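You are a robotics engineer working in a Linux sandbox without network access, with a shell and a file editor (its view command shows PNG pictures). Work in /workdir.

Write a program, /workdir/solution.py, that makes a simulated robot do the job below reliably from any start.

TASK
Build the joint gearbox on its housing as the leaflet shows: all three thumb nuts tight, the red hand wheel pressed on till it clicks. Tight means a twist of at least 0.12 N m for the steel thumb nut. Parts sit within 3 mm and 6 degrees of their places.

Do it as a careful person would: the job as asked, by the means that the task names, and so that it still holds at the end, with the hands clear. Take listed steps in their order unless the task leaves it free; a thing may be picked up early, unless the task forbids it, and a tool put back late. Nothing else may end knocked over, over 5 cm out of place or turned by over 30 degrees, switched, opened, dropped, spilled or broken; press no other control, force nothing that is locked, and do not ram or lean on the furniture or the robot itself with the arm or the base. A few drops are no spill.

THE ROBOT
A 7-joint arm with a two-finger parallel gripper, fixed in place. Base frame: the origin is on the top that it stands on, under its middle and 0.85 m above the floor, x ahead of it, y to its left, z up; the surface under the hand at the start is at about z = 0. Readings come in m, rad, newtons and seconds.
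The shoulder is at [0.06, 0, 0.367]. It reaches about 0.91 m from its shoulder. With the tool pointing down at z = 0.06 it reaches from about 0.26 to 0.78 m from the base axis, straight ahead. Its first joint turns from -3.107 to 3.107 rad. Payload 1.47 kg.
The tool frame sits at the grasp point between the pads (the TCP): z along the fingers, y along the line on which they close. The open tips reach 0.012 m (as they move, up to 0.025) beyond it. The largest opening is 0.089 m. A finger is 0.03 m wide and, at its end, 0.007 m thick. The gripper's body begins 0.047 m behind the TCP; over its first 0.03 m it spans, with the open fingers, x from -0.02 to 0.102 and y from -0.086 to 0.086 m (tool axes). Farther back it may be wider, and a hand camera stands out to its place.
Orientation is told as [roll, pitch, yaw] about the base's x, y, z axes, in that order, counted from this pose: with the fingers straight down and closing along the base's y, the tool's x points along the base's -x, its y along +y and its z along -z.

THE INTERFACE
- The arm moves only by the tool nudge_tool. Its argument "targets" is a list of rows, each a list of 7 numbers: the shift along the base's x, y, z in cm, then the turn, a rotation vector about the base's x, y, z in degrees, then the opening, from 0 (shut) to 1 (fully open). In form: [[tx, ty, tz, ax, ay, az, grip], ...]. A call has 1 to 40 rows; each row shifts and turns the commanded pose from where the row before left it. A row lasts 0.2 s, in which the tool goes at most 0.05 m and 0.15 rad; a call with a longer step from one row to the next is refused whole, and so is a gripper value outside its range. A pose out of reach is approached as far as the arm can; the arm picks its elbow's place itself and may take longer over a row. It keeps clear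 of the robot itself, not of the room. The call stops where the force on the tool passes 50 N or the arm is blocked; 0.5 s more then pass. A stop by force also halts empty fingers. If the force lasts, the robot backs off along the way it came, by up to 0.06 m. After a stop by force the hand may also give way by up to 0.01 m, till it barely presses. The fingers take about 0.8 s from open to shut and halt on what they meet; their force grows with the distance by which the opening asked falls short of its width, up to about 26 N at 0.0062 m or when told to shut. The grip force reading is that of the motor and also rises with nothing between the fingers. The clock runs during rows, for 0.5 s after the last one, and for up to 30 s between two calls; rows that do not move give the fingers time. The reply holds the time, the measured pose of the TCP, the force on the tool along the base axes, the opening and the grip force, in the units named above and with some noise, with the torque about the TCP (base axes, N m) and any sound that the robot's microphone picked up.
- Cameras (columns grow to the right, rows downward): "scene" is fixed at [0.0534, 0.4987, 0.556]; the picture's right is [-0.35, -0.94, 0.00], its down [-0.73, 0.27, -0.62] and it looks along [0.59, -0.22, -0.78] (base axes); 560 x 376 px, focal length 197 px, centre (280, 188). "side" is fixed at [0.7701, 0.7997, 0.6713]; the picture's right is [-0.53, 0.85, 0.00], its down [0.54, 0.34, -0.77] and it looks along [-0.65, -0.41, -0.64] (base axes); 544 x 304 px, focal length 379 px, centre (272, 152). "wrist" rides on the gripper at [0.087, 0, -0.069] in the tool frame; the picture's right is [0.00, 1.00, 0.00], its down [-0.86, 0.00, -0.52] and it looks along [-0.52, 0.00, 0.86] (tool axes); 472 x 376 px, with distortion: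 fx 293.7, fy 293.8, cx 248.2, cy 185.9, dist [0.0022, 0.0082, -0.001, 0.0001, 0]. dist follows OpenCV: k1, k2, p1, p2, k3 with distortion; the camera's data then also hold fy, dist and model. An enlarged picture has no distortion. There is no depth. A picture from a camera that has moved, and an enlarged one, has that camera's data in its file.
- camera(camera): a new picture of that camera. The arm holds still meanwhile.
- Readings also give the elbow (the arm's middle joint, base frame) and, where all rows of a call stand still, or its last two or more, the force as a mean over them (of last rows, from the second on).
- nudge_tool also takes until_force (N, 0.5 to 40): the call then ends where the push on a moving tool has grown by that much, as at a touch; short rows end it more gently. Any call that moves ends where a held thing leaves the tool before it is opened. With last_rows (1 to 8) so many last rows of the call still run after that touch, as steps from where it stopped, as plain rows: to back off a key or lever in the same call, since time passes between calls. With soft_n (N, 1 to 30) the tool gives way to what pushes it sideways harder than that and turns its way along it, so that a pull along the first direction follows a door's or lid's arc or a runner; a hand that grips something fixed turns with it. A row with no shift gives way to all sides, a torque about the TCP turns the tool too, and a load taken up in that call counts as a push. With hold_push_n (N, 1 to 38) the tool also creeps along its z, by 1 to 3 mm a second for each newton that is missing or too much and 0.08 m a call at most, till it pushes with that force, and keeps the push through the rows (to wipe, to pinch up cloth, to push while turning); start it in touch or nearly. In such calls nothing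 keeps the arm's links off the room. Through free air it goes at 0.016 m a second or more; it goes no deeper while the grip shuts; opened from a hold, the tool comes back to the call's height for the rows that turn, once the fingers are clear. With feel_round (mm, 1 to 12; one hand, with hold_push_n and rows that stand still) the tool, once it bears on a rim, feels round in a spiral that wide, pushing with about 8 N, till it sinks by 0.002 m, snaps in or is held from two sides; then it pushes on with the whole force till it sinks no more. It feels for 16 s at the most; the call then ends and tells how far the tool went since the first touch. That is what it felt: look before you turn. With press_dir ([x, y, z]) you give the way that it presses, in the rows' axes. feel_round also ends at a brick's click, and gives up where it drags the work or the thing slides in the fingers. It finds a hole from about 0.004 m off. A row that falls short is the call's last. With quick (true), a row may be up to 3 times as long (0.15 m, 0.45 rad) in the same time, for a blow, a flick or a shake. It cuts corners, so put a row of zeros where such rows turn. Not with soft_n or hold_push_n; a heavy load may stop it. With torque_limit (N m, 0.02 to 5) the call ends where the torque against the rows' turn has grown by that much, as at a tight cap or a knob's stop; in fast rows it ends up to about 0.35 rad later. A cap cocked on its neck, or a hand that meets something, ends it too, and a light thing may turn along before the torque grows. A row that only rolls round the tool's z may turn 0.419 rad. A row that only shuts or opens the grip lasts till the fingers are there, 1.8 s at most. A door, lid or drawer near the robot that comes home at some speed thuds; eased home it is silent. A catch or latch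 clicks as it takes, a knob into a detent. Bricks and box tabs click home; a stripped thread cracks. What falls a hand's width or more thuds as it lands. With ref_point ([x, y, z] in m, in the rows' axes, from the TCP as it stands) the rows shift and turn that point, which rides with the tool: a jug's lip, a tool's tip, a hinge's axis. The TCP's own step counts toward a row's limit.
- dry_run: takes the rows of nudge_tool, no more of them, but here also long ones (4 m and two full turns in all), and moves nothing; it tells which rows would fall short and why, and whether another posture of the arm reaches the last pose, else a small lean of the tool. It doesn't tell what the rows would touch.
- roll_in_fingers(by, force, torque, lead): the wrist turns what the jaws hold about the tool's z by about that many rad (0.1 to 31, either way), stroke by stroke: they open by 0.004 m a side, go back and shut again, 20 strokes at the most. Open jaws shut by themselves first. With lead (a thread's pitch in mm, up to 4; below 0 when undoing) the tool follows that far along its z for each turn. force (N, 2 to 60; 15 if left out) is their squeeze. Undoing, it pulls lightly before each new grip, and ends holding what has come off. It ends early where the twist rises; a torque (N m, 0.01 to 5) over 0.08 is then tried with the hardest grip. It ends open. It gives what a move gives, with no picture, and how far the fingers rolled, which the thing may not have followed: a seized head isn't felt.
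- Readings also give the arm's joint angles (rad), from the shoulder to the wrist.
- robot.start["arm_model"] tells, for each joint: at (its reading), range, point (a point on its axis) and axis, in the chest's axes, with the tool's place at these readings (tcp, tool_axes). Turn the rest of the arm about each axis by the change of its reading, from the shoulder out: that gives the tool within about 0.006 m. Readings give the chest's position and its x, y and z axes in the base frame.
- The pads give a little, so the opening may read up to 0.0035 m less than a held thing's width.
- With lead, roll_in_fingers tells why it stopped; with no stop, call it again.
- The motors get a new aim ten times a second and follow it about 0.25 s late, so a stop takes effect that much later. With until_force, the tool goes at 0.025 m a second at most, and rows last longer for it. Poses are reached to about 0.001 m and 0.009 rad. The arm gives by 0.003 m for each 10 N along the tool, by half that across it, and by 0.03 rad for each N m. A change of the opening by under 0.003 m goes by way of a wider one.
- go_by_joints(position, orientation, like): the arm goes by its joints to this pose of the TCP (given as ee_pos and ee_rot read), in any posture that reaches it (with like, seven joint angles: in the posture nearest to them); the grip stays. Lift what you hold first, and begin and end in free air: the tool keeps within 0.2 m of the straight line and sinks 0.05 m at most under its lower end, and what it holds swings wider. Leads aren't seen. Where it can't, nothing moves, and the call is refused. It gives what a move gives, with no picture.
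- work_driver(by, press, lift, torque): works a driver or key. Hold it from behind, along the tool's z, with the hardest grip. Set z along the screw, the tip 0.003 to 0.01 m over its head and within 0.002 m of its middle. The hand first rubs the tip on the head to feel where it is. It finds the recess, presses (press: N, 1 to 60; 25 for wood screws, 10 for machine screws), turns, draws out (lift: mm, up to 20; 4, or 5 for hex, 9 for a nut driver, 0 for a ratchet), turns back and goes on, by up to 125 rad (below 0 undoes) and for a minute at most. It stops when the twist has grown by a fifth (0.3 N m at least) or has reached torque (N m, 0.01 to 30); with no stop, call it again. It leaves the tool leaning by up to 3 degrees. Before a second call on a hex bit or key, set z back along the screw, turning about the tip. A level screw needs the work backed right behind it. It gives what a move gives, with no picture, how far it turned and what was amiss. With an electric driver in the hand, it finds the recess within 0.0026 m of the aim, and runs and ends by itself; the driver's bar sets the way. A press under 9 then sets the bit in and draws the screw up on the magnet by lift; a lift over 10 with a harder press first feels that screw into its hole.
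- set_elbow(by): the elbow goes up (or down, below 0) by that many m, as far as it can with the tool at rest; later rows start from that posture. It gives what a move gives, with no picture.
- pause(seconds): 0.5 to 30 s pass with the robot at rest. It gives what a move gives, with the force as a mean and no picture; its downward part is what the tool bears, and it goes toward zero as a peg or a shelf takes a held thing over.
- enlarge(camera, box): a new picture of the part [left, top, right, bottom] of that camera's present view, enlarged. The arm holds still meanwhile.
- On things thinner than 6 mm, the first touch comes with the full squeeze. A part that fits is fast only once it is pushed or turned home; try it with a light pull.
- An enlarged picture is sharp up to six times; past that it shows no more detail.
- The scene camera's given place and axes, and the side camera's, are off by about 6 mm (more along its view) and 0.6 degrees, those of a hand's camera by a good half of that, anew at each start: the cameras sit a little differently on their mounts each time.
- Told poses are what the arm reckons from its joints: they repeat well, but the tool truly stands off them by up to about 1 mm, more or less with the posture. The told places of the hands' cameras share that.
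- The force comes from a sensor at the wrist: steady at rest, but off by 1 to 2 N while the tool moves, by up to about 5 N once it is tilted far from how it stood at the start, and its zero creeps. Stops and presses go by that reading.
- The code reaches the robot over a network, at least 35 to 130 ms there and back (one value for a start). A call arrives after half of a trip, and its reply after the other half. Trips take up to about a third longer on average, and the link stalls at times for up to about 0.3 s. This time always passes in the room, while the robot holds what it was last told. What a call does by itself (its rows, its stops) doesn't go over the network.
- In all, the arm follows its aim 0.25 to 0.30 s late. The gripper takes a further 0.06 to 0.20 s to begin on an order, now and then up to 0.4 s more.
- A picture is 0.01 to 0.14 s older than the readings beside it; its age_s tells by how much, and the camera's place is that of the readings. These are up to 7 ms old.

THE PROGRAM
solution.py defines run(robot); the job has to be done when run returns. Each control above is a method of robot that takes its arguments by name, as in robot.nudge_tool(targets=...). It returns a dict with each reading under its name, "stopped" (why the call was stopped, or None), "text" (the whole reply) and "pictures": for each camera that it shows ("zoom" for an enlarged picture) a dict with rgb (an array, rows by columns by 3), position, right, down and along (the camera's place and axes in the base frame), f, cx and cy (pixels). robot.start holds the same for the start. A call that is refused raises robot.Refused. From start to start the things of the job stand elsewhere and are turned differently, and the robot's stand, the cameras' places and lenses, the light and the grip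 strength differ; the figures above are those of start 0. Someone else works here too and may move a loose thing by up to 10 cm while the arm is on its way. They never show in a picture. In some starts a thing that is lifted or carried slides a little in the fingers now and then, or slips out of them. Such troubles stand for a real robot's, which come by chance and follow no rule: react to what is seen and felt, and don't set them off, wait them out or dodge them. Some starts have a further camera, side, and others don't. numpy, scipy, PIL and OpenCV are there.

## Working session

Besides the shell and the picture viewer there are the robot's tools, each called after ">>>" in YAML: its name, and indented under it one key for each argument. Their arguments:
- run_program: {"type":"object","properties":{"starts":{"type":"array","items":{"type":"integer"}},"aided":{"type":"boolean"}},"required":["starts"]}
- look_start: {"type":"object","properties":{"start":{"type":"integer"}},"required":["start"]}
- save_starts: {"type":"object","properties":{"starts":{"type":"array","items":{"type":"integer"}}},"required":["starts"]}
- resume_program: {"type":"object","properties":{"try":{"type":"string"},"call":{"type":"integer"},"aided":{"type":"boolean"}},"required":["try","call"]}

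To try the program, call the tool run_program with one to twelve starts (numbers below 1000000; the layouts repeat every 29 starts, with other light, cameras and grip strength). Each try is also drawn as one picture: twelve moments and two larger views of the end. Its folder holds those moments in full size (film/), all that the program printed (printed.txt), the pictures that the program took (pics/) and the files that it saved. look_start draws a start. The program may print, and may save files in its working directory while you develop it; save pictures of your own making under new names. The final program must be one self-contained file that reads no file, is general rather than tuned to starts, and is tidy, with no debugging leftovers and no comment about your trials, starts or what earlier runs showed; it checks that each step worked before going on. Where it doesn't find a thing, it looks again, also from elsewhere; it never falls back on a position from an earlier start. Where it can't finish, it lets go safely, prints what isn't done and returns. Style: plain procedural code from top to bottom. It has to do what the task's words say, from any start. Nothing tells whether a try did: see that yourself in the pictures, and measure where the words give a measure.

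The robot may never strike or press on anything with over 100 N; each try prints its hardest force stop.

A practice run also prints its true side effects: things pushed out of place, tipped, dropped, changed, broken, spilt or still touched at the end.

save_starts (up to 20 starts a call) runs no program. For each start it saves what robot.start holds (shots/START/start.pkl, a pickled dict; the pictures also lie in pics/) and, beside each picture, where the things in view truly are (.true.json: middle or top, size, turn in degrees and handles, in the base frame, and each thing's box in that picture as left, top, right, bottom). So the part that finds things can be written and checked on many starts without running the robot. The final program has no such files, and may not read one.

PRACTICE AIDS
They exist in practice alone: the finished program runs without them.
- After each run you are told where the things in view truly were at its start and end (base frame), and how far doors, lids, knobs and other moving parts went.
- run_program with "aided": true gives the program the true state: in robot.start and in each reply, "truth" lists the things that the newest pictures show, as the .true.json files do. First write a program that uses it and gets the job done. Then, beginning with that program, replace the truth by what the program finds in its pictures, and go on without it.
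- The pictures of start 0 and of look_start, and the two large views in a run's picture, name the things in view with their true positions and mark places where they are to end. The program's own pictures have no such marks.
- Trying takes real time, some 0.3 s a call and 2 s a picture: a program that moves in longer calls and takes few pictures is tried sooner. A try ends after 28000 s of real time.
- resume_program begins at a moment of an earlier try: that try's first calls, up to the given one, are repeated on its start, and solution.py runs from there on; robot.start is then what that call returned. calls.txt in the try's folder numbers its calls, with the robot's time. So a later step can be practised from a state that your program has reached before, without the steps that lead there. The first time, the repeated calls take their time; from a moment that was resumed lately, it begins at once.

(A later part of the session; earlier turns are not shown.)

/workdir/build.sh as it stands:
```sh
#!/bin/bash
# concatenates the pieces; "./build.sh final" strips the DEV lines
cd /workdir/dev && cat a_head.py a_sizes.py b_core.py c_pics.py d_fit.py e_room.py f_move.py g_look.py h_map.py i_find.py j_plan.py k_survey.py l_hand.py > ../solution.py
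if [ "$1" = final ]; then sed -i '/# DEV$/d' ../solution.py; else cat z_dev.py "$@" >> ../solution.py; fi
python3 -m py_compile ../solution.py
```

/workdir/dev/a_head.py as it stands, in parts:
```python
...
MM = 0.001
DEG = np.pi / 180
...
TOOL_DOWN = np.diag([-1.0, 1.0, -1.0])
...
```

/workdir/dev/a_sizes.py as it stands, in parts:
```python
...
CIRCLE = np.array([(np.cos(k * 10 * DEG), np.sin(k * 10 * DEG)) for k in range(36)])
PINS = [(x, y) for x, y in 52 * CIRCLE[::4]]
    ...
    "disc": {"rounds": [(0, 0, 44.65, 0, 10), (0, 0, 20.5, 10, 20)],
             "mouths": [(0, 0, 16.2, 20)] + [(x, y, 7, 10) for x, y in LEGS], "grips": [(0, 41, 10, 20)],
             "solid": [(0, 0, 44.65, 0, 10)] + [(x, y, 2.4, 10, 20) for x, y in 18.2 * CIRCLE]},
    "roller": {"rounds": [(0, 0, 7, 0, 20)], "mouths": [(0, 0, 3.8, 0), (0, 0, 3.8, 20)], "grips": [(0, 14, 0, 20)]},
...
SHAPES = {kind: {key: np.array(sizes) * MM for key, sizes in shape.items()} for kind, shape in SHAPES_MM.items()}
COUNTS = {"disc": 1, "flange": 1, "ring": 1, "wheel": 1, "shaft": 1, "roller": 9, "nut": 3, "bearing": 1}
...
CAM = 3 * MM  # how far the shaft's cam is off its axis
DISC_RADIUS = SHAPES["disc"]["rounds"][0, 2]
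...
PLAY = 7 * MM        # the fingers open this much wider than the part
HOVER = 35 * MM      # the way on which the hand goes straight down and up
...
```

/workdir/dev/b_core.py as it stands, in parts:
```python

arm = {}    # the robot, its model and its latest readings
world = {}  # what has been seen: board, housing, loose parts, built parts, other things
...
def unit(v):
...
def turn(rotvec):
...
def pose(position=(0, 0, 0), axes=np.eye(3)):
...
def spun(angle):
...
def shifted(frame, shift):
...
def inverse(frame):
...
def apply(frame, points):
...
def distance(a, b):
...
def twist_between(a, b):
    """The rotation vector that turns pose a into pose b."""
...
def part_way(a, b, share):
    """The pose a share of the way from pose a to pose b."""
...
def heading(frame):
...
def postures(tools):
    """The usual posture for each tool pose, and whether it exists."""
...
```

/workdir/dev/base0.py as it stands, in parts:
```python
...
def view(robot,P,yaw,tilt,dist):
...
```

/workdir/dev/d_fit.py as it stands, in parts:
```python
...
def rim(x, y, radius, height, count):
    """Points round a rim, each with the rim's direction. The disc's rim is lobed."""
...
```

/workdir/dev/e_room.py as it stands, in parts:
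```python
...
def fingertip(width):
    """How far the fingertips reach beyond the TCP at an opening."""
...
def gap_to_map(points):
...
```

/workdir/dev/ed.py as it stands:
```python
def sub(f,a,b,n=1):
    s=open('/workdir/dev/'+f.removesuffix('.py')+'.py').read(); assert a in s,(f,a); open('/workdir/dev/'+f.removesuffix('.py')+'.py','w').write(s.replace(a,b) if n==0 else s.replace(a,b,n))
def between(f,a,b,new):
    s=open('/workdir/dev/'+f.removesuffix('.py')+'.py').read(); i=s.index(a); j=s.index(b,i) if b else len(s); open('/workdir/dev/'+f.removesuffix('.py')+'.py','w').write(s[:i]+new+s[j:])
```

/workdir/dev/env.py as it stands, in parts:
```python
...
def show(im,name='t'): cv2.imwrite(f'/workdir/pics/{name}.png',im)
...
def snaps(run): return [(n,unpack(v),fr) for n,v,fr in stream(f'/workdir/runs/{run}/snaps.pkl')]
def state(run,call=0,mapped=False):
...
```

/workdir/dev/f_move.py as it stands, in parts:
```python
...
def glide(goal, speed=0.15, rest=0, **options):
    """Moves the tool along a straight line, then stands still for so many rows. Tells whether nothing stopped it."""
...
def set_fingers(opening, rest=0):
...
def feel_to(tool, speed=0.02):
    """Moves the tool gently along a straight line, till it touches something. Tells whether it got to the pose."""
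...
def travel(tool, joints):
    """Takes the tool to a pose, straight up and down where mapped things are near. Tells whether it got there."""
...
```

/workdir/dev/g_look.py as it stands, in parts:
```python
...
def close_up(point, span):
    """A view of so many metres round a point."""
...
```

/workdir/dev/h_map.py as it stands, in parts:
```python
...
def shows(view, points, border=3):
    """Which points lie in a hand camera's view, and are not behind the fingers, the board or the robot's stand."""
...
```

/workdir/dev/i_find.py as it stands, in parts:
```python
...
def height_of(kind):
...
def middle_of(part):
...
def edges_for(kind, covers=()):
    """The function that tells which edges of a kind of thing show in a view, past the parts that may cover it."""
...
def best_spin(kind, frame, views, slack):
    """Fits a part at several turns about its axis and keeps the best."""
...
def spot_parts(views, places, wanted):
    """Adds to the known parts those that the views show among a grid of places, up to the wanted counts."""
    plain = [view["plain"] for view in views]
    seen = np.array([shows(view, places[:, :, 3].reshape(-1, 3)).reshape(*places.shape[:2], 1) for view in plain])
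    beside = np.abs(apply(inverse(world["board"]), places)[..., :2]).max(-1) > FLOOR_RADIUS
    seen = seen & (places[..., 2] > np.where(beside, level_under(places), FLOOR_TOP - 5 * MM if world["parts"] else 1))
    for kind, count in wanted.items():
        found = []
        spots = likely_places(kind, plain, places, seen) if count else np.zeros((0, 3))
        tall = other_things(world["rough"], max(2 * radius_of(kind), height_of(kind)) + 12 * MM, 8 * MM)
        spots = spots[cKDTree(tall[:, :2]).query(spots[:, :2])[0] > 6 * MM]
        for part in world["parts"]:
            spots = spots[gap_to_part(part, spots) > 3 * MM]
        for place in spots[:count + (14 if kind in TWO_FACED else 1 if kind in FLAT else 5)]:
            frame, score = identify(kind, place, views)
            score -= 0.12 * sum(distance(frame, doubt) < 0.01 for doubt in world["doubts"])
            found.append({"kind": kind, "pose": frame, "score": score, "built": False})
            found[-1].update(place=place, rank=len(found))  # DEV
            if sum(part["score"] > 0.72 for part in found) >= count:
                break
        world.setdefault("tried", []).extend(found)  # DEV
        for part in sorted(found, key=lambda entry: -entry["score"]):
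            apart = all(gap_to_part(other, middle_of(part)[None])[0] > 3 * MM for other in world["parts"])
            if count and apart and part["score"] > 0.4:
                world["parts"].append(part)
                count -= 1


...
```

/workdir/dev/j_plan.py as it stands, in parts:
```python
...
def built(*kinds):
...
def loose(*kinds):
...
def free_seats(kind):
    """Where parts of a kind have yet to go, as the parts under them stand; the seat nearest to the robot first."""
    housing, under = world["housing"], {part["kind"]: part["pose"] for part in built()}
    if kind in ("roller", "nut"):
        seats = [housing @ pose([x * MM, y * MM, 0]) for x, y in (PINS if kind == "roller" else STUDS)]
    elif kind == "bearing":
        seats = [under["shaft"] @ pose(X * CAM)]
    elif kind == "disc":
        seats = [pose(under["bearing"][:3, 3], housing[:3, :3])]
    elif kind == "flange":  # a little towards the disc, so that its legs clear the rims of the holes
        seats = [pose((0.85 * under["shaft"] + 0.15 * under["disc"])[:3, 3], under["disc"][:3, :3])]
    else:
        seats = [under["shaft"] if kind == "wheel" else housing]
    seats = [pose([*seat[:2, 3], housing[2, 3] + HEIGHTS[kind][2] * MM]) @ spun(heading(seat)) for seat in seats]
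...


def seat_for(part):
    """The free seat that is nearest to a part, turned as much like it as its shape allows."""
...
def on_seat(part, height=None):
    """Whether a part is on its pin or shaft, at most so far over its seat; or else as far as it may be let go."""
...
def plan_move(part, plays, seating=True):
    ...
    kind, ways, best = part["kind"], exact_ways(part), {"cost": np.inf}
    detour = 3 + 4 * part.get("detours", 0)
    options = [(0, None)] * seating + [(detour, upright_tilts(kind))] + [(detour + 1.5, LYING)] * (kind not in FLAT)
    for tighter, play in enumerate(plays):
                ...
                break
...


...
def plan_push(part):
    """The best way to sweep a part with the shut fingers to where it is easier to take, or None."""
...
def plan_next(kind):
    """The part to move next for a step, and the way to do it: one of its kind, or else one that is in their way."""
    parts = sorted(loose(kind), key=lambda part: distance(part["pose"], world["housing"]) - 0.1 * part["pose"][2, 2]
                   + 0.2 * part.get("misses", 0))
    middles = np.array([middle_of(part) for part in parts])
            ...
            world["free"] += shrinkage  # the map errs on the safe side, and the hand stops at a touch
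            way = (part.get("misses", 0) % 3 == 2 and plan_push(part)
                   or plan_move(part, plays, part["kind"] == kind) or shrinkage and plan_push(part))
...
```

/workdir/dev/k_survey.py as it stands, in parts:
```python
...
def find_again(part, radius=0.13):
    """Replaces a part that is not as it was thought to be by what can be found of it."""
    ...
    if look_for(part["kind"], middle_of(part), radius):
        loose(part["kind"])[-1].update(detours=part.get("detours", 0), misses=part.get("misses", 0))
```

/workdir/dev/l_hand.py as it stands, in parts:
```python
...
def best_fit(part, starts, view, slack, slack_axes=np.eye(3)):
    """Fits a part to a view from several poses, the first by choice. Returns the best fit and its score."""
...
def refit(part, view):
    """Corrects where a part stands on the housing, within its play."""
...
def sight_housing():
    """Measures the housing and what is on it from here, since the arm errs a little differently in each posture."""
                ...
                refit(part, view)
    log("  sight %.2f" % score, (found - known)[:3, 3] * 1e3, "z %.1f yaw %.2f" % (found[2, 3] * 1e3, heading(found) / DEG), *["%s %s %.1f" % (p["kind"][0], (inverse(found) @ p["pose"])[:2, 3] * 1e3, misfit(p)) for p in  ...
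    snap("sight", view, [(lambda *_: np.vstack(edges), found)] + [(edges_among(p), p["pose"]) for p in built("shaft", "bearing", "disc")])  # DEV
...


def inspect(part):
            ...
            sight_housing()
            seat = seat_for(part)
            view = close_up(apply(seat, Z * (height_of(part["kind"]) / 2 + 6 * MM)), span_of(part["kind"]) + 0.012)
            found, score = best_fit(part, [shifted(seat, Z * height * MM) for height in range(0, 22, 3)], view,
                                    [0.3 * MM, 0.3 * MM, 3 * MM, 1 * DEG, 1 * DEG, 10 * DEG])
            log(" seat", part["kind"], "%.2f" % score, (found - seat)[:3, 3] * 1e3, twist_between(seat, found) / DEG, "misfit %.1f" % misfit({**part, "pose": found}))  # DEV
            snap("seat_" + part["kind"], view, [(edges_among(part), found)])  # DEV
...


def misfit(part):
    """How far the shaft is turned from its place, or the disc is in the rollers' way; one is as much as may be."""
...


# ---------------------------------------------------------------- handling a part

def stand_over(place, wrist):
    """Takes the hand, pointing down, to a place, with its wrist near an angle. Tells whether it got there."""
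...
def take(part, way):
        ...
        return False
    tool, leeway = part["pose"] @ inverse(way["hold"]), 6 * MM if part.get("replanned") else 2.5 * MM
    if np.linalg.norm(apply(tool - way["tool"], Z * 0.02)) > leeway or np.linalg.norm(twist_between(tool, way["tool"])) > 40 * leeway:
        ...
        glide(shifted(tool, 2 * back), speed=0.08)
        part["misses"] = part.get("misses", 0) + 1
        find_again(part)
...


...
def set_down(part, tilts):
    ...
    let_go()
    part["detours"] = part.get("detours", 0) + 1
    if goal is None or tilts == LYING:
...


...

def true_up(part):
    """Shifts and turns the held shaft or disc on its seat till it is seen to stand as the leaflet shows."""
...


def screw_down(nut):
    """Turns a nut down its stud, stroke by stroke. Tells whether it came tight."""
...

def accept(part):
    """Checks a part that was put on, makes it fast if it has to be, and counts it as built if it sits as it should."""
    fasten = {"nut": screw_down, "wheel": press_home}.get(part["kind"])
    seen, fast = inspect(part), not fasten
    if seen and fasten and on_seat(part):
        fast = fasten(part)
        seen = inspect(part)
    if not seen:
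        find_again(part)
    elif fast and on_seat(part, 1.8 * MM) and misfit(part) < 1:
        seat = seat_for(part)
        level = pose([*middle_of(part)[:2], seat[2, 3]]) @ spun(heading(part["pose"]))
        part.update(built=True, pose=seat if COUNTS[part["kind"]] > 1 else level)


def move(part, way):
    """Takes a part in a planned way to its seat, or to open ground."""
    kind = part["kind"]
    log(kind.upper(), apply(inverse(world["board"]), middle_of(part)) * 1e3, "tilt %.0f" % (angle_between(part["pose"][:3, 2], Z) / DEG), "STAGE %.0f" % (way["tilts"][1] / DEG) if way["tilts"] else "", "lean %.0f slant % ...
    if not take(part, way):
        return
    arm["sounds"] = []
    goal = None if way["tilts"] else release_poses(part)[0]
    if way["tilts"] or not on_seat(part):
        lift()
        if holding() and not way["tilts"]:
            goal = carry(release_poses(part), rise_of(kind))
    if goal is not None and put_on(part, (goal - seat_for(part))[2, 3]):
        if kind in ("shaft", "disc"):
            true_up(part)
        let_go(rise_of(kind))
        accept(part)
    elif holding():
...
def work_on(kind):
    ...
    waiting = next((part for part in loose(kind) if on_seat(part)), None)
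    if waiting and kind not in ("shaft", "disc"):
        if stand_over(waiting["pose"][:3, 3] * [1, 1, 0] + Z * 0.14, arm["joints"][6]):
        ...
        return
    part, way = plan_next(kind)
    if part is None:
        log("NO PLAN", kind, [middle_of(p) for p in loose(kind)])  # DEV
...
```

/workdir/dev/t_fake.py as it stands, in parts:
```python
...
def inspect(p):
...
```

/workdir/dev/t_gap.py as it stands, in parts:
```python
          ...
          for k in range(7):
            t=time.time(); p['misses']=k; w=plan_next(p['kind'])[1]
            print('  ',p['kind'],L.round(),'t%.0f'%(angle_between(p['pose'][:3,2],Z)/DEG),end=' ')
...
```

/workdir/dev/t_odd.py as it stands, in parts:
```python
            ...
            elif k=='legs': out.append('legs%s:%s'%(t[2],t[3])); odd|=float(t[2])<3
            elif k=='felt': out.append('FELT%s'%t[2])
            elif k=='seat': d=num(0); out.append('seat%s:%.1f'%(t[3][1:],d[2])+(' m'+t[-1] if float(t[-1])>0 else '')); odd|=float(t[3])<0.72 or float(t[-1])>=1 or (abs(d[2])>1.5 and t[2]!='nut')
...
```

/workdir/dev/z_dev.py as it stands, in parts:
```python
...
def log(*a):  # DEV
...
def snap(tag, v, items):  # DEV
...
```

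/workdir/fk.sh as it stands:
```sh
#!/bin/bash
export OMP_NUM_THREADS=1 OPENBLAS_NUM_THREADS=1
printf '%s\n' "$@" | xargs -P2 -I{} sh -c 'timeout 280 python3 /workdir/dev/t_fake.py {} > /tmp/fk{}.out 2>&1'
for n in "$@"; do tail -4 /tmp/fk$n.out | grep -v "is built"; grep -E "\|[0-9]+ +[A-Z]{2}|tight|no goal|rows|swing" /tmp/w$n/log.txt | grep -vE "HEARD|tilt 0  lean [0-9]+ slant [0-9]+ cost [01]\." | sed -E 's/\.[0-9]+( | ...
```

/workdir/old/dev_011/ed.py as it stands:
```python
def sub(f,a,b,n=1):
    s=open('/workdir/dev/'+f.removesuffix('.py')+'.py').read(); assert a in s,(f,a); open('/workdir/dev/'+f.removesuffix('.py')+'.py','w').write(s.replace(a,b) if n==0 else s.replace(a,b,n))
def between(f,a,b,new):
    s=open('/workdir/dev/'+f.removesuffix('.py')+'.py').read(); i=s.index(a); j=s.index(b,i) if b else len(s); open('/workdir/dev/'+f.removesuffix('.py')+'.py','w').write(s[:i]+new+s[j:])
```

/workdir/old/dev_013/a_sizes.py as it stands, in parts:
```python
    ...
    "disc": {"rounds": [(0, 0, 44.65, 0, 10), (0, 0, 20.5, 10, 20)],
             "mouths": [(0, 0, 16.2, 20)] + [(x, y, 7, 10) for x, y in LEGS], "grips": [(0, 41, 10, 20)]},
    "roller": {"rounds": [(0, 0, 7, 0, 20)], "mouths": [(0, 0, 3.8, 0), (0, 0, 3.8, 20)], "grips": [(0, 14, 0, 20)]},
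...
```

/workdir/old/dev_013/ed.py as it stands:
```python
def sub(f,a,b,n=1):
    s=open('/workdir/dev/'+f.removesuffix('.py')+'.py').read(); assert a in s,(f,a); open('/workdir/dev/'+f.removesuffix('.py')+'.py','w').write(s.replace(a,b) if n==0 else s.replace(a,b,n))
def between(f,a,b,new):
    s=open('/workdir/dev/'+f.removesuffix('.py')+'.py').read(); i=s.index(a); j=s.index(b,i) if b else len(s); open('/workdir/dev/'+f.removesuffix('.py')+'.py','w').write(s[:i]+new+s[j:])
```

```bash
cd /workdir && cat dev/env.py dev/t_fake.py dev/fake.py; ls runs | tail -30; ls runs/013_start85 | head -50
```

```text
import sys,os,pickle,json,time,glob
sys.path[:0]=['/workdir','/workdir/dev']
import solution as S
from solution import *
np.set_printoptions(suppress=True,linewidth=200,precision=3)
def unpack(v):
    v=dict(v); v['rgb']=cv2.imdecode(v['rgb'],1)
    if 'plain' in v: v['plain']=unpack(v['plain'])
    return v
def load(n):
    D=pickle.load(open(sorted(glob.glob(f'/workdir/runs/*_start{n}/survey.pkl'))[-1],'rb'))
    for k in('sharp','own'): D[k]=[unpack(v) for v in D.get(k,[])]
    D['out']=[[unpack(v) for v in t] for t in D['out']]
    st=pickle.load(open(f'/workdir/shots/{n%29}/start.pkl','rb'))
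    arm.update(model=st['arm_model'],chest=np.array(st['chest position']),held=None,width=FULL_OPENING,mount=D['mount'],correction=D['corr'],joints=np.array(st['joint angles']),lens=as_view(st['pictures']['wrist']))
    return D
def truth(n):
    T={}
    for c in('scene','side','wrist'):
        for t in json.load(open(f'/workdir/shots/{n%29}/pics/000_{c}.true.json'))['things']: T[tuple(t['centre'])]=t
    return list(T.values())
def bgr(v): return np.ascontiguousarray(v['rgb'][...,::-1])
def tile(ims,cols):
    h=max(i.shape[0] for i in ims); w=max(i.shape[1] for i in ims); M=np.zeros(((len(ims)+cols-1)//cols*h,cols*w,3),np.uint8)
    for k,i in enumerate(ims): M[k//cols*h:k//cols*h+i.shape[0],k%cols*w:k%cols*w+i.shape[1]]=i if i.ndim==3 else i[...,None]
    return M
def show(im,name='t'): cv2.imwrite(f'/workdir/pics/{name}.png',im)
def draw(v,kind,frame,sc=2,col=(0,255,0)):
    im=cv2.resize(bgr(v),None,fx=sc,fy=sc,interpolation=cv2.INTER_CUBIC)
    for p in (edge_pixels(v,frame,edges_for(kind)(frame,v))[1]+.5)*sc-.5: cv2.circle(im,(int(p[0]*8),int(p[1]*8)),4,col,-1,cv2.LINE_AA,3)
    return im
KEY={'shaft':'shaft','bearing':'bearing','roller':'roller','disc':'disc','ring':'cover ring','flange':'flange','nut':'nut','wheel':'wheel'}
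def match(p,T):
    c=[(np.linalg.norm(middle_of(p)-t['centre'])*1e3,t['tilt'],t['yaw']) for t in T if KEY[p['kind']] in t['name']]
    return min(c) if c and min(c)[0]<15 else None
def prep(n):
    D=load(n); B=D['board']; world.clear(); world.update(board=B,map=B,fixed=[],parts=[],doubts=[]); D['hs']=fit_board(D['sharp']); B=world['board']
    return D
def cloud(n,D):
    f=f'/workdir/dev/cache/cloud{n}.npy'
    if not os.path.exists(f):
        t=time.time(); P=[v['plain'] for v in D['sharp']]; np.save(f,rough_cloud([P[k:k+3] for k in ((1,3,5) if len(P)==8 else (0,2,4))]+D['out'])); print('cloud',time.time()-t)
    world['rough']=np.load(f); world['felt']=np.zeros((0,3))
def stream(f):
    out=[]
    with open(f,'rb') as h:
        while True:
            try: out.append(pickle.load(h))
            except EOFError: return out
def snaps(run): return [(n,unpack(v),fr) for n,v,fr in stream(f'/workdir/runs/{run}/snaps.pkl')]
def state(run,call=0,mapped=False):
    st=stream(f'/workdir/runs/{run}/states.pkl'); n,tag,w,a=([s for s in st if s[0]<=call] or st[:1])[-1]
    world.clear(); world.update(w); arm.update(a); arm['lens']=as_view(pickle.load(open('/workdir/shots/0/start.pkl','rb'))['pictures']['wrist'])
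    if mapped: world.update(np.load(f'/workdir/runs/{run}/cloud.npz')); world.setdefault('felt',np.zeros((0,3))); build_map()
    return n,tag
"""runs the job steps on the kinematic stand-in, with vision stubbed out"""
exec(open('/workdir/dev/env.py').read())
import fake
os.environ['STRICT']='1'
n=int(sys.argv[1]); os.makedirs(f'/tmp/w{n}',exist_ok=True); os.chdir(f'/tmp/w{n}'); os.system('rm -f *')
R=fake.Fake(S,n); f0=S.fit; full=len(sys.argv)>2
if full:
    S.fit=lambda e,fr,*a,**k:(f0(e,fr,*a,**k) and fr,0.9); sv=S.survey; S.rough_cloud=lambda t:np.load(f'/workdir/dev/cache/cloud{n}.npy'); S.spot_parts=lambda *a:0
else:
    S.fit=lambda e,fr,*a,**k:(fr,0.9); sv=lambda:glide(shifted(arm['tool'],Z*0.05)); S.snap=lambda *a:0; S.cut_out=lambda *a:0; S.edges_among=lambda t:lambda *a:np.zeros((1,6))
    def fa(part,radius=0):
        S.log('FIND AGAIN'); part['pose']=grounded(part['kind'],shifted(part['pose'],Z*0.005))
        if radius==0.08: part.update(pose=seat_for(part),built=True)
    S.find_again=fa
S.colour_overlap=lambda *a:1; S.right_way_round=lambda k,f,v:f
ins=S.inspect
def inspect(p):
    ins(p)
    if p['kind']=='nut' and not p.get('seen'): p['pose']=shifted(p['pose'],Z*0.006); p['seen']=1
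    return True
S.inspect=inspect
def survey():
    sv(); world.update(pickle.load(open(f'/tmp/world{n}.pkl','rb'))); build_map()
    for p in world['parts']: p['pose']=grounded(p['kind'],p['pose']); p['built']=False
    if full: look_for('nut',np.array([.3,.6,0]),0.13)
    return True
S.survey=survey
t=time.time(); S.run(R); print(n,'calls',R.n,'pics',R.pics,'sim %.0f'%R.t,'cpu %.0f'%(time.time()-t))
"""kinematic stand-in for the robot, to check code paths offline"""
import pickle, numpy as np
from scipy.spatial.transform import Rotation
class Fake:
    class Refused(Exception): pass
    def __init__(s,S,n):
        s.S=S; s.start=pickle.load(open(f'/workdir/shots/{n%29}/start.pkl','rb')); s.q=np.array(s.start['joint angles']); s.w=s.last=0.0888; s.n=0; s.pics=0; s.t=0; s.strokes=0; s.tw=0; s.text=''
        s.T=S.pose(s.start['ee_pos'],Rotation.from_euler('xyz',s.start['ee_rot']).as_matrix()@S.TOOL_DOWN)
    def rep(s,stopped=None):
        s.n+=1
        if s.w: s.last=s.w
        return {'ee_pos':s.T[:3,3].copy(),'ee_rot':Rotation.from_matrix(s.T[:3,:3]@s.S.TOOL_DOWN).as_euler('xyz'),'joint angles':s.q.copy(),'grip_width':s.w or s.last-s.S.PLAY,'ft_force':[0,0,0],'torque':[0,0,s.tw if not s.w else 0],'grip_force':0,'stopped':stopped,'text':s.text,'clock':0}
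    def nudge_tool(s,targets,**k):
        assert 1<=len(targets)<=40; s.t+=0.6; s.text='heard: snap' if k.get('until_force',0)>20 else ''
        for r in targets:
            v=np.radians(r[3:6]); d=np.linalg.norm(r[:3]); assert d<=5 and 0<=r[6]<=1,r
            assert np.linalg.norm(v)<=0.15 or np.linalg.norm(v)<=0.419 and d<1e-6 and np.linalg.norm(np.cross(v,s.T[:3,2]))<1e-3,r
            s.T=s.S.pose(s.T[:3,3]+np.array(r[:3])/100,s.S.turn(v)@s.T[:3,:3]); s.w=r[6]*0.0889; s.t+=max(0.2,d/2.5*('until_force' in k))
            if d>0.5 or np.linalg.norm(v)>0.03: s.q=s.S.solve_joints(s.T[None],s.q[None],4)[0][0]
        s.q=s.S.solve_joints(s.T[None],s.q[None])[0][0]
        if 'torque_limit' in k:
            s.strokes+=1; s.tw=0.2*(s.strokes%7==0)
            if s.tw: return s.rep('torque')
        return s.rep()
    def go_by_joints(s,position,orientation,like):
        s.t+=1+np.abs(s.q-like).max()/0.9; s.text=''
        s.T=s.S.pose(position,Rotation.from_euler('xyz',orientation).as_matrix()@s.S.TOOL_DOWN); s.q=np.array(like); return s.rep()
    def pic(s):
        p=dict(s.start['pictures']['wrist']); C=s.T@s.S.arm['mount']; s.pics+=1
        p.update(position=C[:3,3],right=C[:3,0],down=C[:3,1],along=C[:3,2]); return p
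    def camera(s,camera): return {**s.rep(),'pictures':{camera:s.pic() if camera=='wrist' else s.start['pictures'][camera]}}
    def enlarge(s,camera,box):
        assert box[0]>=0 and box[1]>=0 and box[2]<=472 and box[3]<=376
        p=s.pic(); k=472/(box[2]-box[0]); p.update(f=p['f']*k,cx=(p['cx']-box[0])*k,cy=(p['cy']-box[1])*k,dist=None); return {**s.rep(),'pictures':{'zoom':p}}
008_start7
008_start8
009_start15
009_start2
009_start26
010_start15
011_start29
011_start33
011_start37
011_start40
011_start43
011_start45
011_start46
011_start48
011_start49
011_start51
011_start54
011_start57
013_start61
013_start63
013_start64
013_start65
013_start68
013_start69
013_start70
013_start74
013_start79
013_start81
013_start85
013_start86
calls.txt
cloud.npz
film
film.png
log.txt
pics
printed.txt
s0161_close_shaft.jpg
s0169_hold_shaft.jpg
s0170_sight.jpg
s0174_sight.jpg
s0177_sight.jpg
s0178_seat_shaft.jpg
s0183_close_bearing.jpg
s0191_hold_bearing.jpg
s0192_sight.jpg
s0196_hold_bearing.jpg
s0197_sight.jpg
s0204_sight.jpg
s0205_seat_bearing.jpg
s0210_close_disc.jpg
s0218_hold_disc.jpg
s0219_sight.jpg
s0223_sight.jpg
s0225_sight.jpg
s0227_sight.jpg
s0229_sight.jpg
s0231_sight.jpg
s0233_sight.jpg
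s0236_sight.jpg
s0237_seat_disc.jpg
s0241_close_disc.jpg
s0245_hold_disc.jpg
s0246_sight.jpg
s0250_sight.jpg
s0253_sight.jpg
s0254_seat_disc.jpg
s0259_close_roller.jpg
s0266_hold_roller.jpg
s0267_sight.jpg
s0272_sight.jpg
s0273_seat_roller.jpg
s0277_close_roller.jpg
s0285_hold_roller.jpg
s0286_sight.jpg
s0291_sight.jpg
s0292_seat_roller.jpg
s0296_close_roller.jpg
s0303_hold_roller.jpg
s0304_sight.jpg
```

```bash
cd /workdir && cat > /tmp/t_red.py <<'E'
exec(open('/workdir/dev/env.py').read())
def red_only(view):
    t=np.sqrt(cv2.GaussianBlur(view["rgb"].astype(np.float32),(0,0),0.7)+4)
    return {**view,"tones":t[...,:1]-t[...,1:]}
for run in sys.argv[1:]:
    A=[];B=[];C=[]
    for name,v,fr in snaps(run):
        if 'sight' not in name or len(fr)<2: continue
        state(run,int(name[1:5]))
        H=fr[0]; known=world['housing']
        for th in world['fixed'][:1]+built(): th['pose']=H@inverse(known)@th['pose']
        world['housing']=H
        if not built('shaft'): continue
        sh=built('shaft')[0]
        for p,f in zip(built('shaft','bearing','disc'),fr[1:]): p['pose']=f
        l=inverse(H)@sh['pose']; A.append([*l[:2,3]*1e3,heading(l)/DEG])
        f,s=best_fit(sh,[H],red_only(v),[MM,MM,1e-6,1e-6,1e-6,10*DEG]); l=inverse(H)@f; B.append([*l[:2,3]*1e3,heading(l)/DEG,s])
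    A=np.array(A);B=np.array(B)
    print(run,'old sd',A.std(0),'new sd',B.std(0)); print('  ',A[:,2].round().astype(int).tolist()); print('  ',B[:,2].round().astype(int).tolist(),'min score %.2f'%B[:,3].min())
E
python3 /tmp/t_red.py 013_start85 013_start61 013_start81 013_start70
```

```text
013_start85 old sd [0.383 0.226 0.221] new sd [0.454 0.309 5.156 0.261]
   [2, 0, 0, 0, 0, 0, 0, 0, 0, 0, 0, 0, 0, 0, 0, 0, 0, 0, 0, 0, 0, 0, 0, 0, 0, 0, 0, 0, 0, 0, 0, 0, 0, 0, 0, 0, 0, 0, 0, 0, 0, 0, 0, 0, 0, 0, 0, 0, 0, 0, 0, 0]
   [1, 3, -13, 0, -9, -2, -8, -3, -3, -1, -7, 1, 5, -4, -3, -2, -12, -12, 4, 4, -1, 2, -4, -4, -9, -13, -8, -9, -8, -8, 0, 8, 2, 7, 0, 0, -13, 0, 0, -2, -2, -7, 0, 0, -5, -8, -5, -6, 2, 0, 0, 0] min score 0.00
013_start61 old sd [0.182 0.301 0.   ] new sd [0.243 0.34  4.823 0.207]
   [4, 4, 4, 4, 4, 4, 4, 4, 4, 4, 4, 4, 4, 4, 4, 4, 4, 4, 4, 4, 4, 4, 4, 4, 4, 4, 4, 4, 4, 4, 4, 4, 4, 4, 4, 4, 4, 4, 4, 4, 4, 4, 4, 4, 4]
   [8, -5, -16, 2, -9, 1, 0, -6, -3, -7, -11, -9, -7, -7, -9, -5, -3, 1, 4, 1, -6, -3, 3, -5, -1, -2, 5, 10, 0, -1, -4, -3, -4, -6, 2, -3, -6, -4, 0, -1, 3, 1, 0, 0, 0] min score 0.00
013_start81 old sd [0.247 0.16  0.   ] new sd [0.256 0.251 4.224 0.222]
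   [2, 2, 2, 2, 2, 2, 2, 2, 2, 2, 2, 2, 2, 2, 2, 2, 2, 2, 2, 2, 2, 2, 2, 2, 2, 2, 2, 2, 2, 2, 2, 2, 2, 2, 2, 2, 2, 2, 2, 2, 2, 2, 2, 2]
   [6, 10, 2, 15, -7, 0, -2, -2, 6, 6, 4, 4, -4, -1, -1, 0, -3, 6, 8, 6, 1, -1, 1, 1, 2, -3, -2, -3, 0, -1, 0, 0, 2, -4, 4, -2, 0, 3, -5, -5, 0, 0, 0, 0] min score 0.00
013_start70 old sd [0.24  0.133 0.43 ] new sd [0.38  0.293 4.282 0.216]
   [3, 0, 0, 0, 0, 0, 0, 0, 0, 0, 0, 0, 0, 0, 0, 0, 0, 0, 0, 0, 0, 0, 0, 0, 0, 0, 0, 0, 0, 0, 0, 0, 0, 0, 0, 0, 0, 0, 0, 0, 0, 0, 0, 0, 0, 0, 0, 0]
   [7, -4, 0, 6, 1, -8, 7, 3, 1, 9, -2, -1, -2, 1, 2, 5, 6, -2, -1, 6, 5, 1, 1, 0, 2, 1, 1, 3, 4, 7, 0, 1, -2, 11, 2, 0, 4, 9, -7, 13, 9, 4, 3, -2, 1, 0, 0, 0] min score 0.00
```

```bash
cd /workdir && cat > /tmp/e.py <<'E'
exec(open('/workdir/dev/ed.py').read())
sub('a_sizes','''"grips": [(0, 41, 10, 20)],
             "solid": [(0, 0, 44.65, 0, 10)] + [(x, y, 2.4, 10, 20) for x, y in 18.2 * CIRCLE]},''','''"grips": [(0, 41, 10, 20)]},''')
# inspect from the part's own heading
sub('l_hand','''            seat = seat_for(part)
            view = close_up(apply(seat, Z * (height_of''','''            seat = pose(seat_for(part)[:3, 3]) @ spun(heading(part["pose"]))
            view = close_up(apply(seat, Z * (height_of''')
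between('l_hand','def misfit(part):','# ---------------------------------------------------------------- handling','''def misfit(disc):
    """How far the disc is in the rollers' way; one is as much as may be."""
    lobes = apply(inverse(world["housing"]) @ disc["pose"], rim(0, 0, DISC_RADIUS, 0.01, 720)[:, :3])[:, :2] / MM
    return (7.6 - cKDTree(lobes).query(PINS)[0].min()) / 0.65


def cam_angle(shaft):
    """Looks how far the shaft's cam is turned from the way that the leaflet shows. Returns None if it doesn't show."""
    view = close_up(apply(shaft["pose"], Z * 0.024), 0.052)
    tones = np.sqrt(cv2.GaussianBlur(view["rgb"].astype(np.float32), (0, 0), 0.7) + 4)
    view["tones"] = tones[..., :1] - tones[..., 1:]  # only the edges of red things count
    found, score = best_spin("shaft", shaft["pose"], [view], [MM, MM, 1e-6, 0.5 * DEG, 0.5 * DEG, 30 * DEG])
    log("  cam %.1f %.2f" % (heading(inverse(world["housing"]) @ found) / DEG, score), (inverse(world["housing"]) @ found)[:2, 3] * 1e3, found[:2, 2] / DEG)  # DEV
    snap("cam", view, [(edges_for("shaft"), found)])  # DEV
    if score < 0.4:
        return None
    shaft["pose"] = pose(found[:3, 3]) @ spun(heading(found))
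    return heading(inverse(world["housing"]) @ found)


''')
sub('l_hand','''"misfit %.1f" % misfit({**part, "pose": found}))''','''"misfit %.1f" % (misfit({**part, "pose": found}) * (part["kind"] == "disc")))''')
sub('l_hand','''(inverse(found) @ p["pose"])[:2, 3] * 1e3, misfit(p))''','''(inverse(found) @ p["pose"])[:2, 3] * 1e3, misfit(p) if p["kind"] == "disc" else heading(inverse(found) @ p["pose"]) / DEG)''')
between('l_hand','def true_up(part):','def screw_down','''def true_up(disc):
    """Shifts and turns the held disc on its seat till it is seen to leave room for all the rollers."""
    for attempt in range(12):
        view = sight_housing()
        disc["pose"] = pose([*middle_of(disc)[:2], world["housing"][2, 3]]) @ spun(heading(disc["pose"]))
        refit(disc, view)
        built("bearing")[0]["pose"] = disc["pose"]
        home = pose(apply(world["housing"], X * CAM), seat_for(disc)[:3, :3])
        log("  true up %.2f" % misfit(disc), (disc["pose"] - home)[:2, 3] * 1e3, twist_between(home, disc["pose"])[2:] / DEG, arm["force"])  # DEV
        if misfit(disc) < 0.4 + 0.04 * attempt:
            break
        glide(part_way(disc["pose"], home, 0.5 if attempt else 0.9) @ inverse(disc["pose"]) @ arm["aim"], rest=1)


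def set_cam(shaft):
    """Turns the shaft by its top till its cam points the way that the leaflet shows. Tells whether it does."""
    width = SHAPES["shaft"]["grips"][0, 1]
    hold = pose(Z * (height_of("shaft") + fingertip(width) - 0.012), turn(Z * np.pi) @ TOOL_DOWN)
    above = shifted(world["housing"] @ hold, Z * 0.025)
    set_fingers(width + 2 * PLAY)
    if not stand_over(above[:3, 3], postures([above])[0][0, 6]):
        return False
    above, angle = arm["aim"], None
    sight_housing()
    for _ in range(9):
        tool = pose(shaft["pose"][:3, 3] + hold[:3, 3], above[:3, :3])
        angle = cam_angle(shaft) if glide(tool, rest=1, until_force=8) else None
        if angle is None or abs(angle) < 2.5 * DEG:
            break
        set_fingers(0, rest=1)
        glide(tool @ spun(0.85 * np.clip(angle, -1, 1)), rest=1)
        set_fingers(width + 2 * PLAY)
    glide(above, speed=0.08, rest=1)
    return angle is not None and abs(angle) < 5 * DEG


''')
between('l_hand','def accept(part):','def move(part, way):','''def accept(part):
    """Checks a part that was put on, makes it fast if it has to be, and counts it as built if it sits as it should."""
    kind = part["kind"]
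    fasten = {"nut": screw_down, "wheel": press_home}.get(kind)
    seen, fast = inspect(part), not fasten
    if seen and fasten and on_seat(part):
        fast = fasten(part)
        seen = inspect(part)
    if not seen:
        find_again(part)
    elif fast and on_seat(part, 1.8 * MM) and (kind != "disc" or misfit(part) < 1):
        seat = seat_for(part)
        level = pose([*middle_of(part)[:2], seat[2, 3]]) @ spun(heading(part["pose"]))
        part.update(built=True, pose=seat if COUNTS[kind] > 1 else level)


def sweep(part, way):
    """Pushes a part along with the shut fingers, and finds it again."""
    log("PUSH", apply(inverse(world["board"]), middle_of(part)) * 1e3, part["kind"], "%.0f,%.0f cost %.1f" % (*(way["push"] @ world["board"][:3, :2] * 1e3), way["cost"]))  # DEV
    above = shifted(way["tool"], Z * HOVER)
    set_fingers(0)
    if travel(above, way["joints"]) and glide(above):
        if feel_to(way["tool"]):
            feel_to(shifted(way["tool"], way["push"]))
            part["pose"] = shifted(part["pose"], (arm["tool"] - way["tool"])[:3, 3])
            glide(shifted(arm["aim"], -3 * MM * unit(way["push"])))
        glide(shifted(arm["aim"], Z * HOVER), speed=0.08)
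    part["misses"] += 1
    find_again(part)


''')
sub('l_hand','''        if kind in ("shaft", "disc"):
            true_up(part)''','''        if kind == "disc":
            true_up(part)''')
sub('l_hand','''    if waiting and kind not in ("shaft", "disc"):''','''    if waiting and kind != "disc":''')
sub('l_hand','''    part, way = plan_next(kind)
    if part is None:''','''    if kind in ("bearing", "flange") and distance(loose(kind)[0]["pose"], world["housing"]) > 0.09:
        world["cam is set"] = set_cam(built("shaft")[0])
    part, way = plan_next(kind)
    if part is None:''')
sub('l_hand','''    move(part, way)
''','''    (sweep if "push" in way else move)(part, way)
''')
sub('l_hand','''part["misses"] = part.get("misses", 0) + 1''','''part["misses"] += 1''')
sub('l_hand','''part["detours"] = part.get("detours", 0) + 1''','''part["detours"] += 1''')
sub('l_hand','''6 * MM if part.get("replanned") else''','''6 * MM if part["replanned"] else''')
sub('i_find','''"score": score, "built": False})''','''"score": score, **UNTOUCHED})''')
sub('a_sizes','''arm = {} ''','''UNTOUCHED = {"built": False, "replanned": False, "detours": 0, "misses": 0}  # the record of a newly found part

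arm = {} ''')
sub('k_survey','''detours=part.get("detours", 0), misses=part.get("misses", 0)''','''detours=part["detours"], misses=part["misses"]''')
sub('j_plan','''part.get("detours", 0)''','''part["detours"]''')
sub('j_plan','''0.2 * part.get("misses", 0))''','''0.2 * part["misses"])''')
sub('j_plan','''            way = (part.get("misses", 0) % 3 == 2 and plan_push(part)''','''            hemmed_in = gap_to_map(middle_of(part)[None])[0] < 0.03
            way = (hemmed_in and part["misses"] % 2 and plan_push(part)''')
E
python3 /tmp/e.py; grep -n 'get("' dev/[a-l]_*.py | grep -v DEV; sed -i 's/world.clear(); world.update(w); arm.update(a);/world.clear(); world.update(w); arm.update(a); [p.update({**UNTOUCHED,**p}) for p in world["parts"]];/' dev/env.py; sed -i "s/p\['built'\]=False/p.update(UNTOUCHED)/" dev/t_fake.py; sed -i "s/sv(); world.update(pickle/sv(); world['felt']=np.zeros((0,3)); world.update(pickle/" dev/t_fake.py
```

```text
dev/c_pics.py:7:    if picture.get("dist") is not None:
dev/e_room.py:62:    return SHAPES[kind].get("solid", SHAPES[kind]["rounds"])
dev/j_plan.py:242:    detour = 3 + 4 * part.get("detours", 0)
dev/j_plan.py:304:                   + 0.2 * part.get("misses", 0))
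dev/j_plan.py:310:            way = (part.get("misses", 0) % 3 == 2 and plan_push(part)
dev/k_survey.py:111:        loose(part["kind"])[-1].update(detours=part.get("detours", 0), misses=part.get("misses", 0))Traceback (most recent call last):
  File "/tmp/e.py", line 116, in <module>
    sub('a_sizes','''arm = {} ''','''UNTOUCHED = {"built": False, "replanned": False, "detours": 0, "misses": 0}  # the record of a newly found part
    ~~~^^^^^^^^^^^^^^^^^^^^^^^^^^^^^^^^^^^^^^^^^^^^^^^^^^^^^^^^^^^^^^^^^^^^^^^^^^^^^^^^^^^^^^^^^^^^^^^^^^^^^^^^^^^^^^^^^^^^^^^^^^^^^^^^^^^^^^^^^^^^^
    
    
    arm = {} ''')
    ^^^^^^^^^^^^^
  File "<string>", line 2, in sub
AssertionError: ('a_sizes', 'arm = {} ')
```

```bash
cd /workdir && cat > /tmp/e.py <<'E'
exec(open('/workdir/dev/ed.py').read())
sub('b_core','''arm = {} ''','''UNTOUCHED = {"built": False, "replanned": False, "detours": 0, "misses": 0}  # the record of a newly found part

arm = {} ''')
sub('k_survey','''detours=part.get("detours", 0), misses=part.get("misses", 0)''','''detours=part["detours"], misses=part["misses"]''')
sub('j_plan','''part.get("detours", 0)''','''part["detours"]''')
sub('j_plan','''0.2 * part.get("misses", 0))''','''0.2 * part["misses"])''')
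sub('j_plan','''            way = (part.get("misses", 0) % 3 == 2 and plan_push(part)''','''            hemmed_in = gap_to_map(middle_of(part)[None])[0] < 0.03
            way = (hemmed_in and part["misses"] % 2 and plan_push(part)''')
sub('l_hand','''    if kind in ("bearing", "flange") and distance(loose(kind)[0]["pose"], world["housing"]) > 0.09:
''','''    if kind == "flange" and distance(loose(kind)[0]["pose"], world["housing"]) > 0.09:  # it is about to hide the cam
''')
sub('l_hand','''{"nut": screw_down, "wheel": press_home}''','''{"shaft": set_cam, "nut": screw_down, "wheel": press_home}''')
E
python3 /tmp/e.py; ./build.sh; ./fk.sh 51 40
```

```text
51 calls 485 pics 109 sim 678 cpu 126
29|4 BEARING [-134 63 16] tilt 52 lean 0 slant 52 cost 1.4
200|14 ROLLER [-89 322 10. ] tilt 0 lean 8 slant 7 cost 2.0
218|55 NUT [126 333 7. ] tilt 0 STAGE 22 lean 15 slant 15 cost 10.7
235|92 PUSH [ 98 331 7. ] roller -40,0 cost 7.2
244|92 FIND AGAIN
244|118 PUSH [ 58 331 12. ] roller 100,-0 cost 6.4
255|118 FIND AGAIN
255|120 ROLLER [158 331 17. ] tilt 90 lean 30 slant 61 cost 4.0
40 calls 465 pics 109 sim 645 cpu 67
47|4 DISC [-140 -31 23 ] tilt 18 lean 0 slant 18 cost 1.4
197|43 ROLLER [ 0 324 7] tilt 87 STAGE 90 lean 90 slant 3 cost 9.7
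214|43 FIND AGAIN
214|45 ROLLER [ 80. 190. 24] tilt 90 lean 68 slant 22 cost 4.2
232|60 ROLLER [ 67 330 10. ] tilt 0 lean 8 slant 7 cost 6.1
```

```bash
cd /workdir && cat > /tmp/e.py <<'E'
exec(open('/workdir/dev/ed.py').read())
sub('b_core','''"replanned": False, "detours": 0, "misses": 0}''','''"replanned": False, "missed": False, "detours": 0}''')
sub('k_survey','''misses=part["misses"]''','''missed=part["missed"]''')
sub('j_plan','''0.2 * part["misses"])''','''0.2 * part["missed"])''')
sub('j_plan','''part["misses"] % 2 and''','''part["missed"] and''')
sub('l_hand','''    part["misses"] += 1
    find_again(part)


def move''','''    part["missed"] = False
    find_again(part)


def move''')
sub('l_hand','''part["misses"] += 1''','''part["missed"] = True''')
sub('t_gap',"p['misses']=k;","p['missed']=k%2;")
sub('t_odd',"            elif k=='felt'","            elif k=='cam': out.append('cam%s:%s'%(t[2],t[3][1:])); odd=True\n            elif k=='felt'")
E
python3 /tmp/e.py; ./build.sh; grep -n misses dev/[a-l]_*.py | grep -v d_fit; cp -r dev old/dev_014; timeout 500 python3 dev/t_gap.py 013_start69 013_start65
```

```text
dev/j_plan.py:265:    tools, misses = [], []
dev/j_plan.py:273:        misses += list(miss[miss < 0.7])
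dev/j_plan.py:274:    return np.array(tools), 6 * np.array(misses) ** 2
dev/j_plan.py:282:        tools, misses = pushing_poses(part, pose(middle_of(part), turn(Z * angle)))
dev/j_plan.py:285:            keep = np.argsort(costs + misses)[:250]
dev/j_plan.py:286:            tools, costs, misses, joints, shift = tools[keep], costs[keep], misses[keep], joints[keep], along * step / 100
dev/j_plan.py:288:            k = (costs + misses).argmin()
dev/j_plan.py:289:            cost = costs[k] + misses[k] + 0.1 * step
013_start69 map 2.9
   roller [ 67. 331.  10.] t0 tilts None play 7.0 low [ 85. 342.   4.] z [-0. -0. -1.] x [-0. -1.  0.] cost 3.1 true 3.9  2s
   roller [  1. 325.   7.] t89 tilts 90 play 7.0 low [ 18. 341.   4.] z [-0. -0. -1.] x [-0. -1.  0.] cost 10.0 true -1.2  5s
   roller [  1. 325.   7.] t89 PUSH [-70.   0.   0.] low [ 41. 325.   8.] z [-0.    0.47 -0.88] x [ 1. -0. -0.] cost 7.0 true 1.2  45s
013_start65 map 3.6
   nut [ 31. 320.  11.] t59 tilts 90 play 7.0 low [ 52. 320.   8.] z [-0.    0.61 -0.79] x [0.  0.8 0.6] cost 12.9 true -1.5  4s
   nut [ 31. 320.  11.] t59 PUSH [-160.   -0.    0.] low [ 75. 319.  13.] z [-0.    0.34 -0.94] x [-1.  0.  0.] cost 5.3 true 4.2  36s
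```

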